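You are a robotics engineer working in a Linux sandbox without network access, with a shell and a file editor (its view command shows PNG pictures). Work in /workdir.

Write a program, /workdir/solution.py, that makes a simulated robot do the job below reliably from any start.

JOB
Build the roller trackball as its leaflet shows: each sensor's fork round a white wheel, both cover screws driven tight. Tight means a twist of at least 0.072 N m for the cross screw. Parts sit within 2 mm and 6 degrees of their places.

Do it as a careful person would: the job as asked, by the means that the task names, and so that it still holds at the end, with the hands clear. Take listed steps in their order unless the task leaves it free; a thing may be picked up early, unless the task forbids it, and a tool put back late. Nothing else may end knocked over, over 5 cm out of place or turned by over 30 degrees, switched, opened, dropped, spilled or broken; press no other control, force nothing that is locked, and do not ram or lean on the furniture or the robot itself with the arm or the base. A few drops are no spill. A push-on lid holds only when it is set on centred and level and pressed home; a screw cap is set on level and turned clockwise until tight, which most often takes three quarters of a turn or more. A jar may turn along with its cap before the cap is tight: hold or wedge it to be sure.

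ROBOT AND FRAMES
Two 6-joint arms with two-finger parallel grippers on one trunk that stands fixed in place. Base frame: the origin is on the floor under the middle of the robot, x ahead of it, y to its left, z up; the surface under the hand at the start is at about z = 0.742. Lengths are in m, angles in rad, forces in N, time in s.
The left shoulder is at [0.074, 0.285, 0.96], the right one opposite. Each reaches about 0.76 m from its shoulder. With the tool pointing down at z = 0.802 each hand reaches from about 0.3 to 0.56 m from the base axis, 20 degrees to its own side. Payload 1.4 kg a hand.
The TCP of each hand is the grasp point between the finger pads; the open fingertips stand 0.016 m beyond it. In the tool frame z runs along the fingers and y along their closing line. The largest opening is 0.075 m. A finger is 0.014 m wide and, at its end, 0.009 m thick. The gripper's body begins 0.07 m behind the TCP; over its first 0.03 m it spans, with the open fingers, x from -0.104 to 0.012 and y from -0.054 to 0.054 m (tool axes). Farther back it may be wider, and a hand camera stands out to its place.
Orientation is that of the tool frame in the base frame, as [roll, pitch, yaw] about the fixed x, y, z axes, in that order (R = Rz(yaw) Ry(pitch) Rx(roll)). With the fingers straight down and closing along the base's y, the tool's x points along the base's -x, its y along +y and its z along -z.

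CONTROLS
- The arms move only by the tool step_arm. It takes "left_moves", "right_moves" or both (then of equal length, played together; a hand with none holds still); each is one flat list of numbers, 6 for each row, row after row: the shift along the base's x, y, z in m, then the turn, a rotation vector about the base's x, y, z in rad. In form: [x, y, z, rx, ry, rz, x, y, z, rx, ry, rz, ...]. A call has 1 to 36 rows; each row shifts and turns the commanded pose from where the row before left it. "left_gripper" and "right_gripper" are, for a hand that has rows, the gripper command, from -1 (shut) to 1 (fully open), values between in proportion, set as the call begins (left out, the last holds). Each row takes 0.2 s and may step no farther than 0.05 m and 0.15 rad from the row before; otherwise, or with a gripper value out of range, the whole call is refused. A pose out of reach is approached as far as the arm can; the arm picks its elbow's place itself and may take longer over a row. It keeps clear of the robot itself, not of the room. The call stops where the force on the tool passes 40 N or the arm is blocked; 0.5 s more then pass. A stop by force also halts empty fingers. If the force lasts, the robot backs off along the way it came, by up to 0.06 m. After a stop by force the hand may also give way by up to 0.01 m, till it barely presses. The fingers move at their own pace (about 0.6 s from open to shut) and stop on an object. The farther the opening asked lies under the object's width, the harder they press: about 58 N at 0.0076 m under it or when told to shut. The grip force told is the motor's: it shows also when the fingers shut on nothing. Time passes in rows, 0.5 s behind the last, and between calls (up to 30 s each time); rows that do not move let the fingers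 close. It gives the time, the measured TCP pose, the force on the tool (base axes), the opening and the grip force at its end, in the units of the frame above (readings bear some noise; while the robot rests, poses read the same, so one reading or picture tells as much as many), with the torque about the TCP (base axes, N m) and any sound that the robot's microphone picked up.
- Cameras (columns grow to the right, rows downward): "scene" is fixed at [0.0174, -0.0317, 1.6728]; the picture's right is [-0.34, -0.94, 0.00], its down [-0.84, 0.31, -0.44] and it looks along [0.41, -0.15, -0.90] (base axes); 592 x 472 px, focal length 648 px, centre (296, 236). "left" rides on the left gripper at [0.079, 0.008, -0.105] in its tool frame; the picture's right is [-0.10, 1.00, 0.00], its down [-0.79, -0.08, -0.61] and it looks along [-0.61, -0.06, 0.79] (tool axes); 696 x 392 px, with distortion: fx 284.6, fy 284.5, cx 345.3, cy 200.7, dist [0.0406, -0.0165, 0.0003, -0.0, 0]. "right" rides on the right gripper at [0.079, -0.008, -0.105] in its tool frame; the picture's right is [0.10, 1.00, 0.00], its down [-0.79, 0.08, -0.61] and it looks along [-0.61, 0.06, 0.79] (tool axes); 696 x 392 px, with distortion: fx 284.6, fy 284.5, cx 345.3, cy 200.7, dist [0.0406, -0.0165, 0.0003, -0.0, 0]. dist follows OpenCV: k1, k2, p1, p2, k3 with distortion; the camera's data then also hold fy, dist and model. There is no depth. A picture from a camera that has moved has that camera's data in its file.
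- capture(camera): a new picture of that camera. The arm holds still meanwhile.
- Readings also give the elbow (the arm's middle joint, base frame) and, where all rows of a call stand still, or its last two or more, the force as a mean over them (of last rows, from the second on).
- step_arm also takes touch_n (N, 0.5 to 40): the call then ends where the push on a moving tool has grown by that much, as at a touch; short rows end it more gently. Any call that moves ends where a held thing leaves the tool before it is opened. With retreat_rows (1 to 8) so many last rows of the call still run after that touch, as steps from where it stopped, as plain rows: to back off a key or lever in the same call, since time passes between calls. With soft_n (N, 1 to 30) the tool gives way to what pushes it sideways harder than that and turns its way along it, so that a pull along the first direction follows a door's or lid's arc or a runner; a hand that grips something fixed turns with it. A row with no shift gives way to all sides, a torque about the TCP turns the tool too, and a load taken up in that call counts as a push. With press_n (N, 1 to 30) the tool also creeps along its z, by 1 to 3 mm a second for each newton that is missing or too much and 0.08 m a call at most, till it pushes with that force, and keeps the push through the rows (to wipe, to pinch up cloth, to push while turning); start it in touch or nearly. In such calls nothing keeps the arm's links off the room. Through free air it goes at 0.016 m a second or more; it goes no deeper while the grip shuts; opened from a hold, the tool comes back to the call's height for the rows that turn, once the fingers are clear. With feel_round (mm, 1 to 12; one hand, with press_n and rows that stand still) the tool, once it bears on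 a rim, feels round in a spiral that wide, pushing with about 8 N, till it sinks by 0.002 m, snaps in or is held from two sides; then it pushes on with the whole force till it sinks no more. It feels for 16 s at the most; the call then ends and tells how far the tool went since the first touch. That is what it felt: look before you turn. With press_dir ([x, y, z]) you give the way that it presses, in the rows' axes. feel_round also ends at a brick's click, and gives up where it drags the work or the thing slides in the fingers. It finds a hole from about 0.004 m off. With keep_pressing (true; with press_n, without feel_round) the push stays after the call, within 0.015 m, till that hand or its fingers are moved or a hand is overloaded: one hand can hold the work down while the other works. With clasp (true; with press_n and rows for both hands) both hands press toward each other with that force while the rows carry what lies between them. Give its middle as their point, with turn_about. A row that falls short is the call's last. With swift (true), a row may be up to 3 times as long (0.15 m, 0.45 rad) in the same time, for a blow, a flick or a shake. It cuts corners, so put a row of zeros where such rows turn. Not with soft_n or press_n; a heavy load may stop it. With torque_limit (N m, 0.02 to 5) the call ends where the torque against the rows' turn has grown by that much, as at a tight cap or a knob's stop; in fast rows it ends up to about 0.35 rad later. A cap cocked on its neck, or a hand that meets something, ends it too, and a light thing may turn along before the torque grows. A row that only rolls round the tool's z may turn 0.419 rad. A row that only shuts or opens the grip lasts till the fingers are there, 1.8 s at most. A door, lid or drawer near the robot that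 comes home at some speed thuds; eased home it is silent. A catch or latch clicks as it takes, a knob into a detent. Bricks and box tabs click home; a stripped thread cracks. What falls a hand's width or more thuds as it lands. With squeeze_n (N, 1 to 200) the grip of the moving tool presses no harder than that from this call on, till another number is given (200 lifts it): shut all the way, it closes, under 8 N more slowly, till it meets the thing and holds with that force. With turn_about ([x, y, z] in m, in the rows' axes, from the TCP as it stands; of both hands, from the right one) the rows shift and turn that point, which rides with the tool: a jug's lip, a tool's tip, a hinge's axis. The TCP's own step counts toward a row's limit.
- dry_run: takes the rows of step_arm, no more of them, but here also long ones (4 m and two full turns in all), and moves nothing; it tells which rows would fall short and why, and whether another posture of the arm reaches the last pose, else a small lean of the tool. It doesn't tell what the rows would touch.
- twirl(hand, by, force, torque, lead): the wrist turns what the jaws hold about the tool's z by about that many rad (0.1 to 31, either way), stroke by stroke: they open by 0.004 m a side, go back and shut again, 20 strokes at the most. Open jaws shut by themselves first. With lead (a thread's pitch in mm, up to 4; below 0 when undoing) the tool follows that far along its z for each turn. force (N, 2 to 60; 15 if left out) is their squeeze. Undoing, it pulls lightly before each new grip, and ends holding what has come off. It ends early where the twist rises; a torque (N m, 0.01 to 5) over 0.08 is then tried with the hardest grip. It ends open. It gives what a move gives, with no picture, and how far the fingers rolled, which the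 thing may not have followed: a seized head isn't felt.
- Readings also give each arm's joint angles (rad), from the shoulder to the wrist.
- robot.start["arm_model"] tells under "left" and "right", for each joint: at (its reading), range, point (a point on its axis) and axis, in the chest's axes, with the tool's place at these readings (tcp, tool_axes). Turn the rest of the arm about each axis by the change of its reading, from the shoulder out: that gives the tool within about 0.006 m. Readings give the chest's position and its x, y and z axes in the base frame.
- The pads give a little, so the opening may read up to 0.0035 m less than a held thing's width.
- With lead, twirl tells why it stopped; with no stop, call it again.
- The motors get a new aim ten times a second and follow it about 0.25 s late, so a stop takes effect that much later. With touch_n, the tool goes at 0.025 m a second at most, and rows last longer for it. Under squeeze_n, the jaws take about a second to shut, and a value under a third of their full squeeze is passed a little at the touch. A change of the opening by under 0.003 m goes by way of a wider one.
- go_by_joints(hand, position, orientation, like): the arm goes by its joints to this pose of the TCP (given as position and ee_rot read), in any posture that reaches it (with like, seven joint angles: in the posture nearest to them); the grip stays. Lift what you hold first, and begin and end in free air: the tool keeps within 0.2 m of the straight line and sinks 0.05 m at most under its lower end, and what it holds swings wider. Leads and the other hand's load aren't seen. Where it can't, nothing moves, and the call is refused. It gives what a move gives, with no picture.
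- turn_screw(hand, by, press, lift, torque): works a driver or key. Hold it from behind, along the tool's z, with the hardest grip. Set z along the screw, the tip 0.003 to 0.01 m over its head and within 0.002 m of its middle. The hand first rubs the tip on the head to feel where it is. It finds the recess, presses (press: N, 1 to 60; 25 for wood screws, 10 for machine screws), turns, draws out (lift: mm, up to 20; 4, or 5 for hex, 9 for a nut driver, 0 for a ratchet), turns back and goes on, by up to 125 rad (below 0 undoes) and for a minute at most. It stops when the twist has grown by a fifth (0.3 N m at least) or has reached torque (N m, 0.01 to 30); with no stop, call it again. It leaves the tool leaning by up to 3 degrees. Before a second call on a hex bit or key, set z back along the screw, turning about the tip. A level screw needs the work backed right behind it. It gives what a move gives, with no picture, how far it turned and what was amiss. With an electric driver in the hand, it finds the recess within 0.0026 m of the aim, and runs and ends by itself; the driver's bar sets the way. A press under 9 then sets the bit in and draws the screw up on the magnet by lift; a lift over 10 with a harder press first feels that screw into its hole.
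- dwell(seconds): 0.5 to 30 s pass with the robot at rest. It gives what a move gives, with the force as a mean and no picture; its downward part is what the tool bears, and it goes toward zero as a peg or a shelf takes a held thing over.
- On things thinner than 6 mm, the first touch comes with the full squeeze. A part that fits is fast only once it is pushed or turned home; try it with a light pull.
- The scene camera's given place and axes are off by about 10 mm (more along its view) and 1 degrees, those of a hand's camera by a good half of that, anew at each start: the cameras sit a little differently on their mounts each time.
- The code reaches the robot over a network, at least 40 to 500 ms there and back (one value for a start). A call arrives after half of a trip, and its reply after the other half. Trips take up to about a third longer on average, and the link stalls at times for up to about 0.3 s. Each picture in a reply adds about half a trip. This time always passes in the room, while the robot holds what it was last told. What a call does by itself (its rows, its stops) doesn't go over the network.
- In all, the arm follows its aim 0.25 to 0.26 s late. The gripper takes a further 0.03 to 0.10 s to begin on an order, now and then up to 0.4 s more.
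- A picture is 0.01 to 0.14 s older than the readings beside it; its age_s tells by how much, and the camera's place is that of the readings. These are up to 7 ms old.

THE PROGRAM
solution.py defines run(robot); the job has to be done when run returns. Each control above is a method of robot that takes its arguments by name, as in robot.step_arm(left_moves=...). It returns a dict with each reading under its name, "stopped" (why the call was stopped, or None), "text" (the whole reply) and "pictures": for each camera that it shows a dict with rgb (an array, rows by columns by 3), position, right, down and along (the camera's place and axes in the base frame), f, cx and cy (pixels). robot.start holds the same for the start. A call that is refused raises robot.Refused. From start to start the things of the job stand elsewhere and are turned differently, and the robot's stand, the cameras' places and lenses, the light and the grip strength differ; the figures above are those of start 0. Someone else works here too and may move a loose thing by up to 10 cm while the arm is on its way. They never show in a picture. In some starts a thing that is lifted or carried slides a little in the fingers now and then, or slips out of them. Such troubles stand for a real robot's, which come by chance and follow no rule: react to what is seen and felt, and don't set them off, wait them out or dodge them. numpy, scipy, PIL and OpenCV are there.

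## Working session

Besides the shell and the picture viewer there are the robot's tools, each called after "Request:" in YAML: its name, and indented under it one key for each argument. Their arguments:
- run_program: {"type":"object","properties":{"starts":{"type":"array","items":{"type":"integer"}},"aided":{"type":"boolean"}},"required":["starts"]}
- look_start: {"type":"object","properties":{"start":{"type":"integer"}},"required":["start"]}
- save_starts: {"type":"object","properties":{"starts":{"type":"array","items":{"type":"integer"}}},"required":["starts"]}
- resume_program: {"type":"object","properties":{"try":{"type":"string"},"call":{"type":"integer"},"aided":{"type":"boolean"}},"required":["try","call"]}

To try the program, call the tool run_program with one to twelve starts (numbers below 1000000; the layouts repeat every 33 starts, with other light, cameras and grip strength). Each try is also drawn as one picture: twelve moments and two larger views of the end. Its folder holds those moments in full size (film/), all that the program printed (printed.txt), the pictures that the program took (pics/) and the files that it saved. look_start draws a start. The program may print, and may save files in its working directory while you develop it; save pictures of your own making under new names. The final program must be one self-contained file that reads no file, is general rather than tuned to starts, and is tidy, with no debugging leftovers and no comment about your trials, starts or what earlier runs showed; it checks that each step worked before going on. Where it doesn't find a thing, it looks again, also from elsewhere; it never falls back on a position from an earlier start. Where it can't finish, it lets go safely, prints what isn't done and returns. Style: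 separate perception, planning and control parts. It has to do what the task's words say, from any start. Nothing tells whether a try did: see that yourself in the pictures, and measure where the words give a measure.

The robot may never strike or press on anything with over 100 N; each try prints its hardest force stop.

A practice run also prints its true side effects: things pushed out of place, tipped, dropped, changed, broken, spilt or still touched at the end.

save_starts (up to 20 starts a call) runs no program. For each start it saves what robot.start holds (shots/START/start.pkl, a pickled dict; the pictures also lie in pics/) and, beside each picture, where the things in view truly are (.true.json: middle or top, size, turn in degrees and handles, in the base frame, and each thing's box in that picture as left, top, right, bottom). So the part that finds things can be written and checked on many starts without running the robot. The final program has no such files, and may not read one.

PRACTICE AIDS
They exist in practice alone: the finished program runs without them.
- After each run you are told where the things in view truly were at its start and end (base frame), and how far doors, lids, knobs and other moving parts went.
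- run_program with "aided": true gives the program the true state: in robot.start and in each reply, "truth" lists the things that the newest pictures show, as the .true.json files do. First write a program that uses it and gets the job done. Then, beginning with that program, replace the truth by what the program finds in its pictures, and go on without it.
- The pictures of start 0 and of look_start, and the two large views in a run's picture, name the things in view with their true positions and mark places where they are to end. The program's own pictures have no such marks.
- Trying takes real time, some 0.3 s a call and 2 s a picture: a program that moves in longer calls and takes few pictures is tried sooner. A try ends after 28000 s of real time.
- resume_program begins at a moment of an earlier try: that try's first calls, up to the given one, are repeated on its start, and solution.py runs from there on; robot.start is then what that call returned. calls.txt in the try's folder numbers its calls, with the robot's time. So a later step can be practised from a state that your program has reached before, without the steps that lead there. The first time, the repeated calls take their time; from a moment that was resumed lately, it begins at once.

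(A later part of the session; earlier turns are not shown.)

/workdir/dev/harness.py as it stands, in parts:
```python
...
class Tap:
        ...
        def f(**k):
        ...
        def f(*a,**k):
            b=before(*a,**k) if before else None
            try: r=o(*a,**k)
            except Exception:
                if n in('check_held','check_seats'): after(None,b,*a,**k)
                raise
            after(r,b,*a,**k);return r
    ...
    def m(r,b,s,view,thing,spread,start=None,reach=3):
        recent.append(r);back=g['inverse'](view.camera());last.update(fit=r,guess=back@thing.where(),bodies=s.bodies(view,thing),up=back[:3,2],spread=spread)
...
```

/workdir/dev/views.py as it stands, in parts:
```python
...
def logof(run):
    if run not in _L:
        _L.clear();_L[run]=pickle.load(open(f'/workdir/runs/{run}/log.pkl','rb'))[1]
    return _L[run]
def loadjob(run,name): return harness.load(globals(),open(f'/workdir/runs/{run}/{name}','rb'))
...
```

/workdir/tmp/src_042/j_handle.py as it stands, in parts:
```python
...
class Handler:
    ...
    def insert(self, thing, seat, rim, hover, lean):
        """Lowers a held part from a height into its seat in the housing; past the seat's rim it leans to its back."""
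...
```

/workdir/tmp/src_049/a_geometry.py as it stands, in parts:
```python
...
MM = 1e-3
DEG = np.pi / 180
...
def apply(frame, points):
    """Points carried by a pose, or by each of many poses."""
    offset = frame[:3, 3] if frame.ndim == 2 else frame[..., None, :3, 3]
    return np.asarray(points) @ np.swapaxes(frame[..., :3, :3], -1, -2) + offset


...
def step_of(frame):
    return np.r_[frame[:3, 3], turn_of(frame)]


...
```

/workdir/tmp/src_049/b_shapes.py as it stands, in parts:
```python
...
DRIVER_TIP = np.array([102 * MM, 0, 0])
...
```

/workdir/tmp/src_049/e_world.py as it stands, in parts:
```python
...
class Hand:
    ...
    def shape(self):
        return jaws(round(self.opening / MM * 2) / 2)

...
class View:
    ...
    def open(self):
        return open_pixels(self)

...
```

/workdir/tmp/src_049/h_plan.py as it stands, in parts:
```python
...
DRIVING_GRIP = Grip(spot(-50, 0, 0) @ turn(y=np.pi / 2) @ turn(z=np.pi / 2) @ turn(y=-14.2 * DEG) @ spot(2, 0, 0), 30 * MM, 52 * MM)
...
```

```bash
cd /workdir; grep -E "^==|^!!|release screw|seats screw|SIDE screw|held screw|take screw" runs/049_start237/trace.txt | sed -n '/== 7/,$p' | cut -c1-170 | head -70
```

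```text
== 7 put the screws in (call 348, t 655, real 1560)
  take screw 2 right tool z [-0.0, -0.0, -1.0] x [-0.92, 0.38, 0.0]
  #367 held screw 2 1.16 n53 -> [0.8 -0.1 0.6 -2.3 -3.2 -0.0]
  #368 SIDE screw 2 ok in tool [0.5 -0.1 -0.8 -0.1 0.8 -0.0] vs housing [-0.1 -0.5 0.8 -0.7 0.3 0.0]
  #371 SIDE screw 2 ok in tool [-0.2 0.0 0.3 -0.1 0.4 -0.0] vs housing [0.1 0.3 -0.3 -0.4 0.2 -0.0]
  release screw 2 at [-41.2 40.7 53.6 -0.4 0.4 -15.2]
  seats screw 2: 0.95 n42 | 0.93 n42 | 0.76 n26 | 0.75 n26
  take screw 1 right tool z [-0.0, -0.0, -1.0] x [-0.61, 0.79, 0.0]
  #394 held screw 1 1.14 n53 -> [0.3 -0.0 0.4 0.7 -3.3 0.0]
  #395 SIDE screw 1 ok in tool [1.3 -0.1 -1.9 -0.2 1.1 0.0] vs housing [-0.7 -1.0 2.0 -0.6 0.9 0.0]
  #398 SIDE screw 1 ok in tool [-0.3 0.0 0.4 -0.1 0.7 0.0] vs housing [0.2 0.3 -0.5 -0.4 0.6 -0.0]
  release screw 1 at [40.3 -41.1 54.0 -1.1 1.0 -0.6]
  seats screw 1: 1.22 n54 | 1.25 n51 | 0.75 n26 | 0.72 n23
== 8 drive the screws tight (call 406, t 779, real 1819)
  take screwdriver left tool z [-0.06, -0.02, -1.0] x [-0.97, -0.25, 0.06]
  #418 held screwdriver 0.76 n156 | 0.72 n149 -> [0.1 -0.0 -0.5 -0.1 -0.4 -0.3]
  #421 held screwdriver 0.65 n131 | 0.63 n128
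  #436 held screwdriver 0.76 n184 | 0.76 n184 -> [0.2 -0.0 0.3 -0.3 0.0 0.1]
  #442 held screwdriver 0.68 n175 | 0.67 n173 -> [-0.0 -0.0 0.0 -0.0 0.1 0.0]
  #443 SIDE screwdriver ok in tool [-0.8 0.1 1.5 0.1 0.2 -0.0] vs housing [1.3 -1.1 -0.0 -0.0 0.1 0.2]
  #445 held screwdriver 0.65 n167 | 0.67 n173
  #446 SIDE screwdriver ok in tool [-0.0 -0.0 0.0 0.0 0.0 -0.0] vs housing [0.0 -0.0 -0.1 -0.0 0.0 0.0]
  #463 held screwdriver 0.56 n142 | 0.69 n172 -> [-1.7 -0.1 -0.8 0.1 -0.1 -0.0]
  #469 held screwdriver 0.67 n170 | 0.67 n166 -> [-0.5 -0.0 -0.7 -0.0 0.6 -0.0]
  #470 SIDE screwdriver ok in tool [0.3 0.0 -0.4 0.0 -0.2 -0.0] vs housing [-0.4 0.2 -0.0 -0.0 0.0 -0.2]
  #472 held screwdriver 0.68 n171 | 0.69 n174
  #473 SIDE screwdriver ok in tool [-0.1 0.0 0.2 0.0 0.1 -0.0] vs housing [0.2 -0.1 -0.0 0.0 -0.0 0.1]
  #489 held screwdriver 0.70 n177 | 0.69 n172
  #503 held screwdriver 0.73 n176 | 0.63 n154 -> [-3.0 -0.1 -0.8 0.1 1.2 -0.1]
  #509 held screwdriver 0.71 n173 | 0.70 n171 -> [-0.1 0.0 0.1 0.0 -0.0 -0.0]
  #510 SIDE screwdriver ok in tool [0.0 0.0 0.1 0.0 -0.2 -0.0] vs housing [0.1 -0.2 0.0 -0.0 0.0 -0.2]
  #512 held screwdriver 0.73 n179 | 0.73 n176
  #513 SIDE screwdriver ok in tool [-0.1 -0.0 0.2 -0.0 -0.0 0.1] vs housing [0.3 -0.2 -0.0 0.1 -0.0 -0.0]
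  #534 held screwdriver 0.70 n171 | 0.70 n170
  #555 held screwdriver 0.72 n176 | 0.71 n173
  #574 held screwdriver 0.70 n171 | 0.71 n172
  #592 held screwdriver 0.71 n175 | 0.72 n175
  #612 held screwdriver 0.70 n171 | 0.69 n170
  #618 held screwdriver 0.71 n174 | 0.71 n172 -> [0.1 -0.0 -0.1 -0.0 0.3 -0.0]
  #619 SIDE screwdriver ok in tool [-0.3 0.0 0.6 -0.0 -0.0 0.1] vs housing [0.5 -0.5 0.0 0.0 -0.0 -0.0]
  #621 held screwdriver 0.70 n172 | 0.71 n174
  #622 SIDE screwdriver ok in tool [-0.1 0.0 0.2 0.0 0.0 0.1] vs housing [0.2 -0.1 0.0 0.1 -0.0 0.0]
  #644 held screwdriver 0.69 n171 | 0.73 n179
  #663 held screwdriver 0.41 n98 | 0.75 n165 -> [-2.4 -0.1 -4.4 0.7 -3.0 0.0]
  #669 held screwdriver 0.78 n172 | 0.78 n171 -> [0.1 0.0 -0.1 -0.0 0.0 0.0]
  #670 SIDE screwdriver ok in tool [-1.2 0.1 2.0 -0.0 -0.1 -0.0] vs housing [1.7 -1.6 0.2 -0.0 -0.0 -0.1]
  #672 held screwdriver 0.77 n171 | 0.80 n177
  #673 SIDE screwdriver ok in tool [-0.0 0.0 0.1 0.0 -0.0 -0.0] vs housing [0.1 -0.0 0.0 -0.0 0.0 -0.0]
  #694 held screwdriver 0.76 n169 | 0.77 n171
  #703 held screwdriver 0.79 n175 | 0.77 n169
  #730 held screwdriver 0.77 n171 | 0.78 n172
  #748 held screwdriver 0.78 n173 | 0.79 n174
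  #768 held screwdriver 0.78 n173 | 0.79 n175
  #774 held screwdriver 0.75 n162 | 0.75 n161 -> [-0.1 0.1 -0.7 -0.1 0.3 -0.0]
  #775 SIDE screwdriver ok in tool [-1.1 0.0 1.5 -0.0 0.4 -0.0] vs housing [1.3 -1.1 0.1 -0.0 -0.0 0.4]
  #777 held screwdriver 0.75 n168 | 0.79 n175
  #778 SIDE screwdriver ok in tool [0.5 -0.1 -0.5 -0.1 -0.4 0.1] vs housing [-0.6 0.4 -0.0 0.1 -0.1 -0.4]
  #800 held screwdriver 0.79 n176 | 0.80 n177
  #820 held screwdriver 0.76 n171 | 0.81 n178
  #841 held screwdriver 0.64 n141 | 0.76 n165 -> [-1.3 0.1 -0.9 -0.2 0.3 -0.1]
!! #842 drive the screws tight: the screw 1 does not come tight
  #847 held screwdriver 0.82 n180 | 0.80 n175 -> [-0.2 0.0 -0.6 -0.0 0.5 0.0]
  #848 SIDE screwdriver ok in tool [-0.5 0.0 0.9 0.0 -0.1 0.0] vs housing [0.8 -0.7 -0.1 0.0 -0.0 -0.1]
  #850 held screwdriver 0.81 n178 | 0.80 n176
  #851 SIDE screwdriver ok in tool [-0.1 0.0 0.2 0.0 0.0 0.1] vs housing [0.3 -0.1 -0.1 0.1 0.0 0.0]
  #876 held screwdriver 0.76 n169 | 0.79 n171
  #891 held screwdriver 0.76 n167 | 0.80 n173
  #906 held screwdriver 0.73 n160 | 0.76 n165
  #930 held screwdriver 0.79 n174 | 0.80 n173
  #950 held screwdriver 0.75 n164 | 0.75 n162
```

```bash
cd /workdir; cat dev/showfit.py | head -40; grep -n "DRIVER\b\|DRIVING_GRIP\|DRIVER_TIP" src/b_shapes.py src/h_plan.py src/a_geometry.py | cut -c1-220; grep -E "held screwdriver.*->|^!!" runs/049_start237/trace.txt | sed -n '18,60p' | cut -c1-120
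```

```text
"""usage: showfit.py run name call,call,... [scale]: draws fits of a run"""
import sys;sys.path.insert(0,'/workdir/dev')
from lib import *
import harness
def loadrun(run):
    g=globals();F=harness.load(g,open(f'/workdir/runs/{run}/fits.pkl','rb'));S,L=pickle.load(open(f'/workdir/runs/{run}/log.pkl','rb'))
    P={c:r['pictures'] for c,n,k,r in L if n=='capture'}
    def pic(f):
        d=dict(P[f['call']][f['hand']]);d['rgb']=cv2.imread(f'/workdir/runs/{run}/'+d['rgb'])[...,::-1] if isinstance(d['rgb'],str) else cv2.imdecode(d['rgb'],1);return Picture(d,f['gain'])
    def bodies(f): return [(jaws(round(x[1]*2)/2) if isinstance(x,tuple) else x,y) for x,y in f['bodies']]
    return F,pic,bodies,L
def show(run,sel,scale=5,out='/workdir/tmp/v.png',pad=14,cols=4,plain=False):
    F,pic,bodies,L=loadrun(run);ims=[]
    for name,c in sel:
        for f in F:
            if f['call']==c and f['name'].startswith(name):
                p=pic(f);px=p.project(apply(f['frame'],f['shape'].corners));roi=[*np.maximum(px.min(0)-pad,0).astype(int),*(px.max(0)+pad).astype(int)]
                s=min(scale,420/max(roi[2]-roi[0],roi[3]-roi[1]))
                for n in ((0,1) if plain else (1,)):
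                    im=draw(p,[(f['shape'],f['frame'],f['up'])]+bodies(f),s,roi,show=n) if n else cv2.resize((255*np.clip(p.rgb[roi[1]:roi[3],roi[0]:roi[2],::-1],0,1)**.7).astype(np.uint8),None,fx=s,fy=s,interpolation=cv2.INTER_CUBIC)
                    cv2.putText(im,f'#{c}',(2,14),0,.5,(0,255,255),1);ims.append(im)
                break
    h=max(i.shape[0] for i in ims);w=max(i.shape[1] for i in ims);cols=min(cols,len(ims));rows=-(-len(ims)//cols);M=np.zeros((rows*h,cols*w,3),np.uint8)
    for k,i in enumerate(ims): M[k//cols*h:k//cols*h+i.shape[0],k%cols*w:k%cols*w+i.shape[1]]=i
    cv2.imwrite(out,M)
if __name__=='__main__':
    show(sys.argv[1],[(sys.argv[2],int(c)) for c in sys.argv[3].split(',')],plain=len(sys.argv)>4)
src/b_shapes.py:107:DRIVER = Shape(driver_pieces(), 2)
src/b_shapes.py:125:DRIVER_TIP = np.array([102 * MM, 0, 0])
src/b_shapes.py:138:LYING_DRIVER = spot(0, 0, 14) @ turn(y=4 * DEG)
src/b_shapes.py:144:LARGE = (HOUSING, CLOSED, COVER, REST, LOADED_REST, DRIVER)
src/h_plan.py:113:    elif shape is DRIVER:
src/h_plan.py:128:DRIVING_GRIP = Grip(spot(-50, 0, 0) @ turn(y=np.pi / 2) @ turn(z=np.pi / 2) @ turn(y=-14.2 * DEG) @ spot(2, 0, 0), 30 * MM, 52 * MM)
src/h_plan.py:147:    BERTHS = {DRIVER: 24 * MM, SENSOR: 15 * MM, ENCODER: 10 * MM, IDLER: 10 * MM, SCREW: 10 * MM, BALL: 15 * MM}
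src/h_plan.py:303:        crowded[[other.shape is not DRIVER for other in others], :4] = False
src/h_plan.py:308:        obstacles = [[other for other, flag in zip(others, flags) if flag and other.shape is not DRIVER] for flags in crowded.T[kept]]
!! #996 drive the screws tight: stopped in row 3 (right hand): the force on the tool passed its limit at 40 N (the readi
  #1004 held screwdriver 0.73 n160 | 0.76 n166 -> [-0.3 0.0 -0.4 -0.1 0.4 -0.0]
  #1208 held screwdriver 0.74 n161 | 0.72 n158 -> [-0.4 0.0 -0.3 -0.2 -0.5 -0.0]
  #1214 held screwdriver 0.71 n150 | 0.68 n145 -> [-0.0 0.0 -0.0 0.0 -0.0 -0.1]
  #1239 held screwdriver 0.76 n168 | 0.77 n172 -> [-0.1 -0.0 -0.3 -0.3 0.5 0.1]
  #1245 held screwdriver 0.73 n162 | 0.74 n164 -> [-0.0 -0.0 0.0 -0.0 0.1 0.0]
  #1290 held screwdriver 0.72 n152 | 0.79 n163 -> [0.6 -0.0 -2.3 -0.8 -4.6 0.4]
  #1296 held screwdriver 0.81 n165 | 0.82 n165 -> [0.0 -0.0 -0.1 0.0 -0.3 0.0]
  #1347 held screwdriver 0.78 n160 | 0.79 n162 -> [-0.3 -0.1 -0.2 0.3 0.1 0.1]
  #1379 held screwdriver 0.76 n151 | 0.78 n160 -> [-0.2 -0.1 0.1 0.0 -0.1 0.2]
  #1447 held screwdriver 0.76 n153 | 0.78 n158 -> [-0.4 -0.1 -0.3 0.2 -0.2 0.1]
  #1453 held screwdriver 0.76 n152 | 0.77 n156 -> [-0.0 -0.1 0.0 -0.1 -0.0 0.1]
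!! #1534 drive the screws tight: the screw 1 does not come tight
  #1541 held screwdriver 0.75 n152 | 0.78 n157 -> [0.1 -0.0 -0.2 0.0 0.4 0.0]
  #1606 held screwdriver 0.73 n146 | 0.83 n163 -> [-0.2 0.1 -0.6 0.2 0.4 -0.2]
  #1612 held screwdriver 0.75 n149 | 0.77 n157 -> [0.1 0.0 -0.1 0.1 0.1 -0.1]
  #1674 held screwdriver 0.63 n128 | 0.70 n141 -> [-0.2 0.1 0.2 -0.1 -0.4 -0.2]
  #1744 held screwdriver 0.74 n146 | 0.69 n140 -> [-0.3 0.1 0.2 -0.2 -0.9 -0.1]
  #1750 held screwdriver 0.63 n124 | 0.64 n127 -> [-0.1 0.0 0.0 -0.0 -0.3 -0.0]
```

```bash
cd /workdir; python - <<'P'
import cv2,numpy as np
r='runs/049_start237/cap/%d.png'
ims=[]
for c in (445,446,512,513,672,673,850,851):
    im=cv2.imread(r%c); h,w=im.shape[:2]
    x=cv2.resize(im[60:392,190:520],None,fx=1.3,fy=1.3,interpolation=cv2.INTER_CUBIC); cv2.putText(x,str(c),(5,20),0,.7,(0,0,255),2); ims.append(x)
cv2.imwrite('tmp/v.png',np.vstack([np.hstack(ims[0::2]),np.hstack(ims[1::2])]))
P
```

```text
(no output)
```

View /workdir/tmp/v.png

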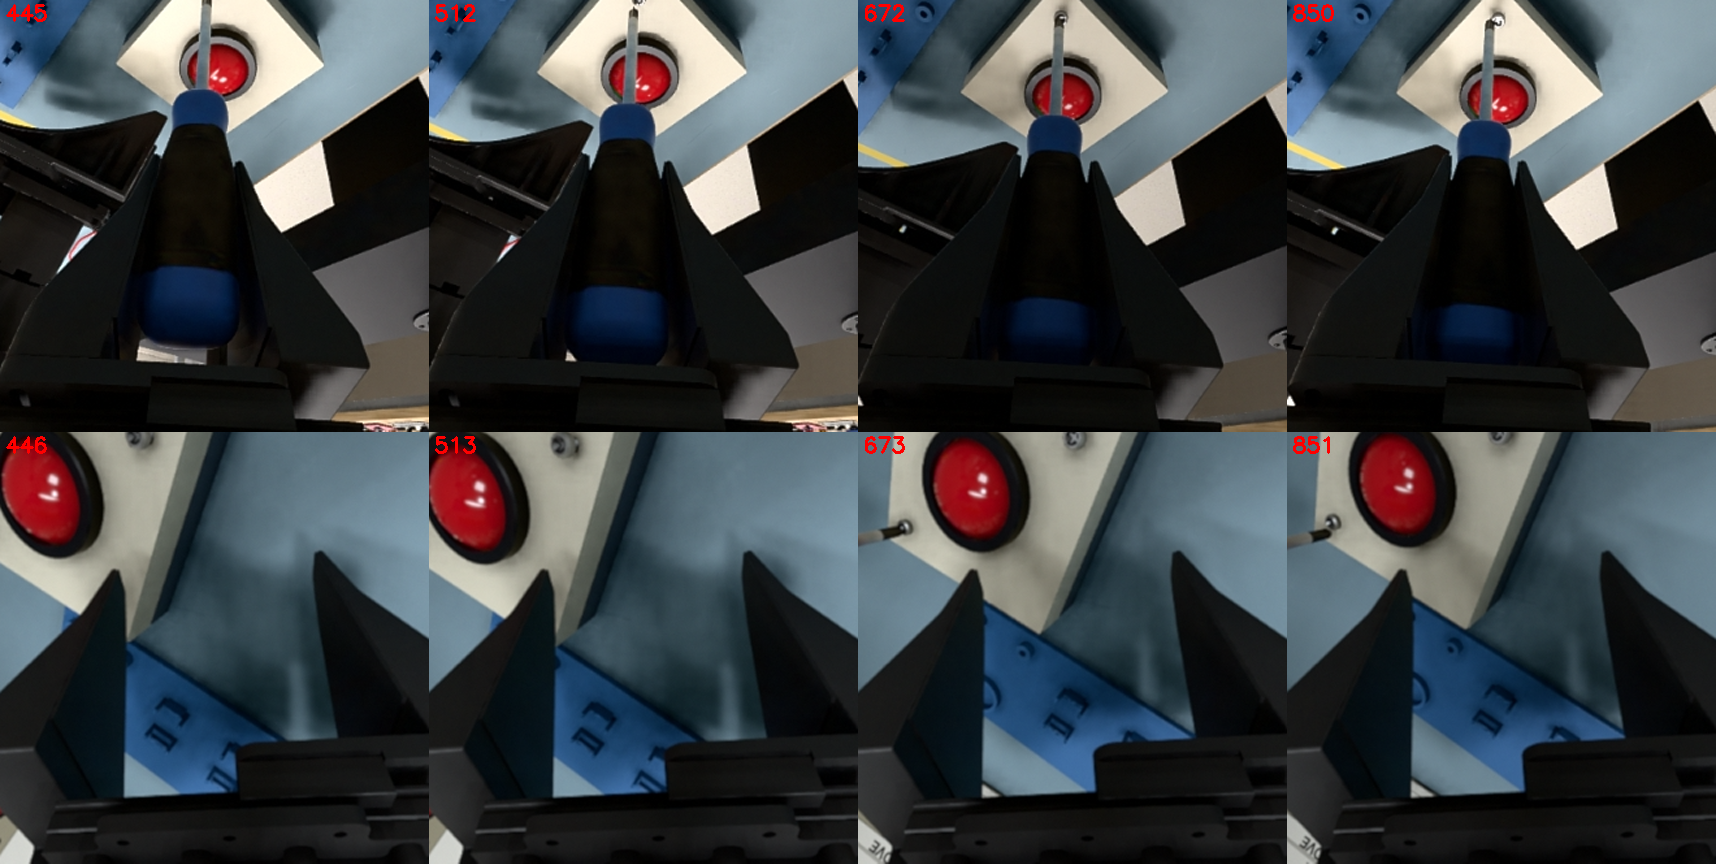

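```bash
cd /workdir; sed -n 108,130p src/h_plan.py; grep -n "def lifted" -A22 src/h_plan.py; grep -n "def driving" -A22 src/h_plan.py; cat > tmp/t121.py <<'P'
import sys,glob;sys.path.insert(0,'/workdir/dev')
from views import *
np.set_printoptions(precision=1,suppress=True,linewidth=200)
for d in sorted(glob.glob('/workdir/runs/04[6-9]_*')):
    run=d.split('/')[-1];f=glob.glob(d+'/ck_9_*')
    if not f and '237' not in run: continue
    job=loadjob(run,f[0].split('/')[-1] if f else 'end.pkl');D=job.things['screwdriver']
    if D.carrier is None: continue
    g=step_of(D.frame@DRIVING_GRIP.frame);T=open(d+'/trace.txt').read()
    print(run,g[:3]/MM,g[3:]/DEG,'open %.1f'%(D.carrier.opening/MM),'strokes',T.count('STROKE'),'tip',apply(D.frame,DRIVER_TIP)/MM)
P
python tmp/t121.py
```

```text
                 for yaw in round_about for pitch in pitches[:-1]]
    elif shape is SCREW:
        grips = [(pinch((0, 0, -2), 4, yaw, pitch), 9, 8, 0) for yaw in round_about for pitch in pitches]
        grips += [(scoop(RESTINGS[shape][0][0], (0, 0, -2), 0, 40), 9, 8, 0, 0, 7.5)]
        grips += [(scoop(RESTINGS[shape][0][0], (0, 0, -2), yaw, pitch), 9, 8, 0, 1) for yaw in (0, 180) for pitch in (-12, 5, 25)]
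    elif shape is DRIVER:
        grips = [(pinch((-18, 0, 0), 7, 0, pitch), 26.5, 16, 0) for pitch in (-22, -15, -8, 0)]
        grips += [(pinch((along, 0, 0), depth, yaw, pitch, tilt), width, 10, 3 + abs(along + 30) / 20, 1)
                  for along, depth, width in ((-18, 7, 26.5), (-55, 8, 32.4), (-82, 8, 32.6), (14, 5, 6.1), (45, 4, 6.1))
                  for yaw in (0, 180) for pitch in (-15, 0, 15, 30) for tilt in (0, -25, 25)]
    else:
        grips = [(spot(0, 0, 0, side) @ pinch((53.15, along, 16), 6, yaw, pitch), 5.7, 8, abs(along) / 10)
                 for side in range(0, 360, 90) for along in (-8, 0, 8) for yaw in (90, 270) for pitch in pitches[:-1]]
        grips += [(pinch((*hole, 34.5), 5.5, yaw, pitch), 14, 10, 1) for hole in SCREW_HOLES for yaw in (45, 225) for pitch in pitches[:-1]]
    grips = [Grip(frame, width * MM, (width + margin) * MM, cost, *np.multiply(more, MM)) for frame, width, margin, cost, *more in grips]
    return [grip for grip in grips
            if shape.gap(apply(grip.frame, finger_skin(round((grip.width + grip.play) / MM + 2))), 2 * MM).min() > 0.6 * MM]


# Held aslant like this, the screwdriver points at the wrist, which then stays in place while it turns the screwdriver.
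DRIVING_GRIP = Grip(spot(-50, 0, 0) @ turn(y=np.pi / 2) @ turn(z=np.pi / 2) @ turn(y=-14.2 * DEG) @ spot(2, 0, 0), 30 * MM, 52 * MM)


373:    def lifted(self, hand, joints, height):
374-        """Joint angles that raise the tool, drawing it in toward the shoulder where the reach needs it."""
375-        tool = hand.chain.tool_at(joints)
376-        inward = unit((hand.chain.base - tool[:3, 3]) * [1, 1, 0])
377-        ways = [(1, 0), (1, 0.4), (1, 0.8), (1, 1.4), (0.5, 0.7), (0.5, 1.4), (0.2, 0.6), (0, 0)]
378-        tries = hand.chain.solve(np.array([pose(height * (up * UP + share * inward)) @ tool for up, share in ways]))
379-        return tries[(np.minimum(self.reach_cost(hand, tries), 50) + [0, 0.5, 1, 1.5, 4, 5, 8, 12]
380-                      + 100 * (hand.chain.leeway(hand.read_of(tries)) < 0)).argmin()]
381-
382-    def driving(self, hand, tip, place):
383-        """The tool's pose, at the start of half a turn, that has a held driver's tip at a place and the wrist over it."""
384-        outward, axis = unit((place - hand.chain.base) * [1, 1, 0]), unit(tip - hand.chain.wrist)
385-        upright = tool_down(0, 0, 0, np.arctan2(outward[1], outward[0]) / DEG + 90) \
386-            @ turn(*np.cross(axis, UP) / np.sinc(np.arccos(axis[2]) / np.pi))
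387-        tools = np.array([pose(place) @ turn(*np.cross(outward, UP) * lean * DEG) @ upright @ pose(-tip) for lean in np.arange(0, 4, 0.5)])
388-        leeway = hand.chain.leeway(hand.read_of(hand.chain.solve(tools)))
389-        return tools[np.minimum(leeway, 0.06).argmax()]
390-
391-    def ways(self, hand, goal):
392-        """Lists of joint angles to pass through, the best first, from where a hand is to a goal and clear of everything."""
393-        if hand.chain.leeway(hand.read_of(goal)) < -0.02:
394-            return []
395-        start, opening = hand.joints(), round(hand.opening / MM)
382:    def driving(self, hand, tip, place):
383-        """The tool's pose, at the start of half a turn, that has a held driver's tip at a place and the wrist over it."""
384-        outward, axis = unit((place - hand.chain.base) * [1, 1, 0]), unit(tip - hand.chain.wrist)
385-        upright = tool_down(0, 0, 0, np.arctan2(outward[1], outward[0]) / DEG + 90) \
386-            @ turn(*np.cross(axis, UP) / np.sinc(np.arccos(axis[2]) / np.pi))
387-        tools = np.array([pose(place) @ turn(*np.cross(outward, UP) * lean * DEG) @ upright @ pose(-tip) for lean in np.arange(0, 4, 0.5)])
388-        leeway = hand.chain.leeway(hand.read_of(hand.chain.solve(tools)))
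389-        return tools[np.minimum(leeway, 0.06).argmax()]
390-
391-    def ways(self, hand, goal):
392-        """Lists of joint angles to pass through, the best first, from where a hand is to a goal and clear of everything."""
393-        if hand.chain.leeway(hand.read_of(goal)) < -0.02:
394-            return []
395-        start, opening = hand.joints(), round(hand.opening / MM)
396-        cloud = [hand_skin(hand.name, opening)[::2]]
397-        cloud += [apply(thing.frame, thing.shape.points[::1 + len(thing.shape.points) // 150])
398-                  for thing in self.world.present() if thing.carrier is hand]
399-        home = hand.chain.solve(pose(hand.chain.base) @ turn(z=(start[0] + goal[0]) / 2) @ tool_down(0.29, 0, 0.93))
400-        home[5] = (start[5] + goal[5]) / 2
401-        found = []
402-        for height, detour in itertools.chain(itertools.product((0, 0.03, 0.06, 0.1), [[]]), [(0.04, [home])]):
403-            stations = [start, self.lifted(hand, start, height), *detour, self.lifted(hand, goal, height), goal] \
404-                if height else [start, goal]
046_start147 [ 3.  -0.5 -1.9] [-0.3  0.8  0.3] open 28.9 strokes 26 tip [ 40.4   0.6 145. ]
046_start152 [ 1.  -0.5 -1.2] [-1.   1.6 -2.8] open 28.6 strokes 35 tip [ 40.5   0.2 145.1]
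046_start158 [ 0.5 -0.2 -0.6] [-0.4  0.5 -0.6] open 28.6 strokes 27 tip [ 37.2   0.5 146.4]
046_start159 [ 1.4 -0.1 -0.6] [-0.7 -0.4 -1.6] open 28.8 strokes 28 tip [ 35.8   0.6 147. ]
046_start162 [-12.1  -0.1  -2.3] [-1.6  3.9 -5.7] open 26.5 strokes 26 tip [ 33.2  -0.1 142.3]
046_start164 [-2.4 -0.3 -0.9] [-0.4 -5.6 -1.7] open 28.5 strokes 34 tip [ 18.4  -0.  149.2]
047_start167 [-1.  -0.1  1. ] [-0.4  0.3 -0.5] open 28.7 strokes 26 tip [ 35.1   0.7 148.2]
048_start202 [-7.4 -0.1 -1.9] [-0.5 -3.1 -1.7] open 28.6 strokes 27 tip [ 19.9   0.3 147.2]
048_start206 [-0.2 -0.2  1.2] [-0.4  1.4  0.1] open 28.7 strokes 28 tip [ 38.8   0.8 147.6]
048_start207 [-0.6 -0.1  2.2] [-0.5  0.9 -0. ] open 28.4 strokes 26 tip [ 37.1   1.  149. ]
048_start209 [-10.7  -0.   -1.6] [ 0.4 -0.8  0.5] open 26.7 strokes 26 tip [ 22.6  -0.8 146.2]
048_start214 [-7.7 -0.3 -1.7] [-0.1 -2.7 -0.1] open 28.8 strokes 26 tip [ 20.7  -0.1 147.2]
048_start215 [-0.1 -0.1  0.6] [-0.3  0.2  0.3] open 28.6 strokes 28 tip [ 35.6   0.8 147.8]
048_start219 [-1.3 -0.  -2.9] [-0.4 -4.5 -0.1] open 28.8 strokes 26 tip [ 22.3   0.9 146.8]
048_start220 [-1.2 -0.2 -3.5] [ -0.8 -11.   -2.7] open 28.6 strokes 26 tip [  5.5   0.9 147.9]
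048_start222 [-5.5 -0.1 -2.2] [-0.1 -2.4  0.8] open 28.6 strokes 26 tip [ 23.5   0.6 146.5]
049_start231 [ 0.4 -0.3  0.9] [-0.5  1.2  0.4] open 28.7 strokes 26 tip [ 38.8   1.2 147.5]
049_start232 [ 1.8 -0.3 -0.1] [-0.2  1.8  0.5] open 28.4 strokes 26 tip [ 41.8   0.6 146. ]
049_start233 [ 1.3 -0.1  1.1] [-0.3  0.7 -0.2] open 28.6 strokes 30 tip [ 38.4   0.5 148. ]
049_start234 [-4.6 -0.   0.1] [-0.3 -2.6  1.3] open 28.8 strokes 26 tip [ 24.    1.3 148.9]
049_start236 [ 0.5 -0.1  1.3] [-0.5  1.  -0.3] open 28.8 strokes 27 tip [ 38.4   0.9 148. ]
049_start237 [-15.7  -0.5  -4.9] [  0.3 -10.7   1.8] open 22.5 strokes 64 tip [ -8.4  -0.5 146.5]
049_start238 [ 1.4 -0.2  1.1] [-0.5  0.3  0.1] open 28.7 strokes 27 tip [ 37.3   1.1 148.3]
049_start241 [-6.2 -0.1  0.1] [ 0.  -1.1 -0. ] open 28.5 strokes 26 tip [ 26.3  -0.1 148.1]
049_start243 [ 0.2 -0.3 -2.8] [-0.3 -4.2  0.5] open 28.9 strokes 30 tip [ 24.6   0.7 146.7]
049_start256 [ 1.7 -0.1 -1.1] [-0.3  1.4 -0.3] open 28.6 strokes 26 tip [ 40.6   0.4 145.3]
049_start260 [-0.4 -0.1  0.9] [-0.5  0.2 -0.2] open 28.4 strokes 26 tip [ 35.5   1.  148.1]
```

```bash
cd /workdir; sed -n '/== 7/,$p' runs/049_start254/trace.txt | grep -v " obs " | cut -c1-230 | awk '/#29[0-9]|#30[0-9]|#31[0-3]|^   in/' | head -40; grep -n "class Thing" -A52 src/e_world.py; grep -n "def side_views" -A26 src/h_plan.py
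```

```text
#310 SHORT ['row 4 (row 4: the arm would meet the other arm; short by 0.018 m and 0.052 rad)']
!! #310 put the screws in: left hand out of reach, approached as far as the arm can: row 4 (row 4: the arm would meet the other arm; short by 0.018 m and 0.052 rad)
   in fit_all > fit_one_of > take > use > park > travel > follow > follow > send
#311 SHORT ['row 1 (row 1: the arm would meet the other arm; short by 0.013 m and 0.017 rad)']
!! #311 put the screws in: left hand out of reach, approached as far as the arm can: row 1 (row 1: the arm would meet the other arm; short by 0.013 m and 0.017 rad)
   in recover > regain > follow > follow > send
#312 SHORT ['row 1 (row 1: the arm would meet the other arm; short by 0.012 m and 0.017 rad)']
!! #312 put the screws in: left hand out of reach, approached as far as the arm can: row 1 (row 1: the arm would meet the other arm; short by 0.012 m and 0.017 rad)
   in recover > regain > follow > follow > send
#313 SHORT ['row 1 (row 1: the arm would meet the other arm; short by 0.012 m and 0.017 rad)']
!! #313 put the screws in: left hand out of reach, approached as far as the arm can: row 1 (row 1: the arm would meet the other arm; short by 0.012 m and 0.017 rad)
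   in recover > regain > follow > follow > send
   in recover > regain > follow > follow > send
   in recover > regain > follow > follow > send
   in recover > regain > follow > follow > send
   in recover > regain > follow > follow > send
   in recover > regain > follow > follow > send
   in recover > regain > follow > follow > send
1:class Thing:
2-    """A thing's shape and its pose, in the base frame or on the thing or hand that carries it."""
3-
4-    seat, cradle, grip, confirmed, tight, losses = None, None, None, False, False, 0
5-
6-    def __init__(self, name, shape, frame=None, carrier=None):
7-        self.name, self.shape, self.carrier = name, shape, carrier
8-        self.lost, self.frame = frame is None, np.eye(4) if frame is None else frame
9-
10-    def where(self):
11-        return self.frame if self.carrier is None else self.carrier.where() @ self.frame
12-
13-    def root(self):
14-        """The thing on the table, or the hand, that bears this one."""
15-        return self.carrier.root() if isinstance(self.carrier, Thing) else self.carrier or self
16-
17-    def hand_over(self, carrier):
18-        """Changes the carrier and keeps the place."""
19-        self.frame = self.where() if carrier is None else inverse(carrier.where()) @ self.where()
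20-        self.carrier = carrier
21-
22-    def lose(self):
23-        """Notes that the place is only where the thing was last."""
24-        self.hand_over(None)
25-        self.lost, self.losses = True, self.losses + 1
26-
27-    def hold(self, hand, grip, place):
28-        """Takes the thing as gripped at a place; the jaws centre and square what they close on."""
29-        offset = step_of(inverse(hand.where()) @ place @ grip.frame) * [1, 0, 1, 0, 1, self.shape in (COVER, HOUSING)]
30-        self.carrier, self.frame, self.grip = hand, nudge(offset) @ inverse(grip.frame), grip
31-        self.seat, self.cradle, self.confirmed = None, None, False
32-
33-    def correct(self, step):
34-        self.frame = self.frame @ nudge(step)
35-
36-
37-class Hand:
38-    """Where a hand truly is: its joint readings, their errors, and its camera's true mount."""
39-
40-    # A joint's error has a lasting part, a part that grows with its angle, and a passing part.
41-    LASTING = np.array([20, 30, 30, 50, 50, 60]) * 1e-3
42-    GROWING = np.array([25, 30, 30, 30, 30, 20]) * 1e-3
43-    PASSING = np.array([4, 6, 6, 6, 5, 5]) * 1e-3
44-    USUAL = np.array([0.5, 0.5, 1.6, 1.0, 1.57, 0.0])
45-    lost = anchored = False
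46-
47-    def __init__(self, name, start):
48-        self.name = name
49-        self.chain = Chain(start["arm_model"][name], np.array(start["chest position"]))
50-        self.errors = np.zeros(18)
51-        self.note(start)
52-        self.last_seen = self.read
53-        data = start["pictures"][name]
339:    def side_views(self, thing, tip, drop):
340-        """Poses, the best first, from which the free hand sees the tip of a held thing and the housing under it."""
341-        holder, hand, housing = thing.carrier, self.world.other(thing.carrier), self.world.things["housing"]
342-        target = apply(holder.where(), tip)
343-        marks = apply(thing.where(), thing.shape.points)
344-        marks = marks[np.linalg.norm(marks - target, axis=1) < 0.06]
345-        marks = marks[::1 + len(marks) // 60]
346-        eyes = np.array([target + rotation((0, 0, bearing * DEG)) @ rotation((0, -rise * DEG, 0)) @ [distance, 0, 0]
347-                         for bearing in range(0, 360, 20) for rise in (27, 36, 46, 56) for distance in (0.16, 0.19, 0.225, 0.27)])
348-        across = np.linalg.norm(np.cross(unit(eyes - target), unit(apply(holder.where(), holder.mount[:3, 3]) - target)), axis=1)
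349-        clear = np.array([np.mean(holder.shape().cast(eye, unit(points - eye))[0] > np.linalg.norm(points - eye, axis=1))
350-                          for points in [apply(inverse(holder.where()), marks)] for eye in apply(inverse(holder.where()), eyes)])
351-        blur = np.linalg.norm(eyes - target, axis=1) / 0.04 / np.maximum(across * clear, 0.01)
352-        turns = np.array([(turn(z=yaw * DEG) @ turn(x=tilt * DEG) @ tool_down(0, 0, 0, 0, pitch) @ hand.mount)[:3, :3]
353-                          for yaw in range(0, 360, 20) for pitch in (-15, 5, 25) for tilt in (-25, 0, 25)])
354-        aims = np.einsum("tij,ei->etj", turns, unit(target - eyes))
355-        eye, way = np.nonzero((aims[..., 2] > 0.72) & (blur[:, None] < 25))
356-        cameras = np.tile(np.eye(4), (len(eye), 1, 1))
357-        cameras[:, :3, :3], cameras[:, :3, 3] = turns[way], eyes[eye]
358-        tools, view = cameras @ inverse(hand.mount), View(hand, hand.first_picture)
359-        costs = blur[eye] + self.reach_cost(hand, hand.chain.solve(tools))
360-        for points, weight in ((marks, 20), (apply(housing.where(), housing.shape.points[::40]), 6)):
361-            costs += weight * (1 - view.takes_in((points - eyes[eye, None]) @ turns[way]).mean(1))
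362-        wrists = apply(tools, hand.chain.wrist[None])[:, 0]
363-        apart = wrists - apply(holder.where(), holder.chain.wrist)
364-        costs += (np.maximum(0.22 - np.linalg.norm(apart[:, :2], axis=1), 0) / 0.02) ** 2
365-        costs[apart[:, 1] / hand.chain.base[1] < 0.25] = np.inf
```

```bash
cd /workdir; python - <<'P'
import sys;sys.path.insert(0,'/workdir/dev')
from views import *
np.set_printoptions(precision=3,suppress=True,linewidth=200)
for c,nm,k,r in logof('049_start254'):
    if 303<=c<=314 and nm=='step_arm':
        h='left' if 'left_moves' in k else 'right';m=np.array(k[h+'_moves']).reshape(-1,6)
        print(c,h,len(m),m.sum(0),'row1',m[0],'L',r['left_position'],'R',r['right_position'],[ (x,r[x]) for x in r if 'reach' in x])
    if c==310: print(r['left_ee_rot'],r['right_ee_rot'],r['left_elbow'],r['right_elbow'])
P
```

```text
303 right 15 [-0.003 -0.002 -0.012 -0.01   0.019  0.   ] row1 [-0.003 -0.003 -0.01  -0.019  0.02   0.   ] L [0.4551, -0.0209, 0.8845] R [0.3365, -0.0634, 0.8038] []
304 right 7 [-0.     0.    -0.001  0.001 -0.002 -0.001] row1 [ 0.    -0.001 -0.007 -0.01   0.001 -0.   ] L [0.4551, -0.0209, 0.8845] R [0.3363, -0.0632, 0.8037] []
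305 right 2 [0. 0. 0. 0. 0. 0.] row1 [-0.  0.  0. -0.  0. -0.] L [0.4551, -0.0209, 0.8845] R [0.3364, -0.0632, 0.8038] []
306 right 12 [-0.     0.     0.036  0.002  0.001  0.   ] row1 [ 0.005  0.005  0.015  0.025 -0.02  -0.   ] L [0.4549, -0.021, 0.8843] R [0.3374, -0.0626, 0.8388] []
310 left 23 [-0.175  0.443  0.091  0.54   0.221  1.365] row1 [-0.     0.011  0.011  0.019 -0.001  0.034] L [0.4622, 0.0192, 0.8961] R [0.3371, -0.0624, 0.8389] [('left hand out of reach, approached as far as the arm can', 'row 4 (row 4: the arm would meet the other arm; short by 0.018 m and 0.052 rad)')]
[-2.754, 0.457, 2.276] [3.1, -0.038, -1.239] [0.248, 0.2036, 1.1409] [0.1724, -0.1755, 1.1792]
311 left 8 [-0.    -0.     0.055 -0.009 -0.011 -0.001] row1 [ 0.001 -0.001  0.012 -0.007 -0.006 -0.001] L [0.4621, 0.0194, 0.8961] R [0.3371, -0.0624, 0.8389] [('left hand out of reach, approached as far as the arm can', 'row 1 (row 1: the arm would meet the other arm; short by 0.013 m and 0.017 rad)')]
312 left 8 [-0.    -0.     0.055 -0.009 -0.011 -0.001] row1 [ 0.001 -0.001  0.012 -0.007 -0.006 -0.001] L [0.4621, 0.0194, 0.8961] R [0.3371, -0.0624, 0.8389] [('left hand out of reach, approached as far as the arm can', 'row 1 (row 1: the arm would meet the other arm; short by 0.012 m and 0.017 rad)')]
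313 left 8 [-0.    -0.     0.055 -0.009 -0.011 -0.001] row1 [ 0.001 -0.001  0.012 -0.007 -0.006 -0.001] L [0.4621, 0.0195, 0.8962] R [0.3371, -0.0624, 0.8389] [('left hand out of reach, approached as far as the arm can', 'row 1 (row 1: the arm would meet the other arm; short by 0.012 m and 0.017 rad)')]
314 left 8 [-0.    -0.     0.055 -0.009 -0.011 -0.001] row1 [ 0.001 -0.001  0.012 -0.007 -0.006 -0.001] L [0.462, 0.0195, 0.8962] R [0.3371, -0.0624, 0.8389] [('left hand out of reach, approached as far as the arm can', 'row 1 (row 1: the arm would meet the other arm; short by 0.013 m and 0.017 rad)')]
```

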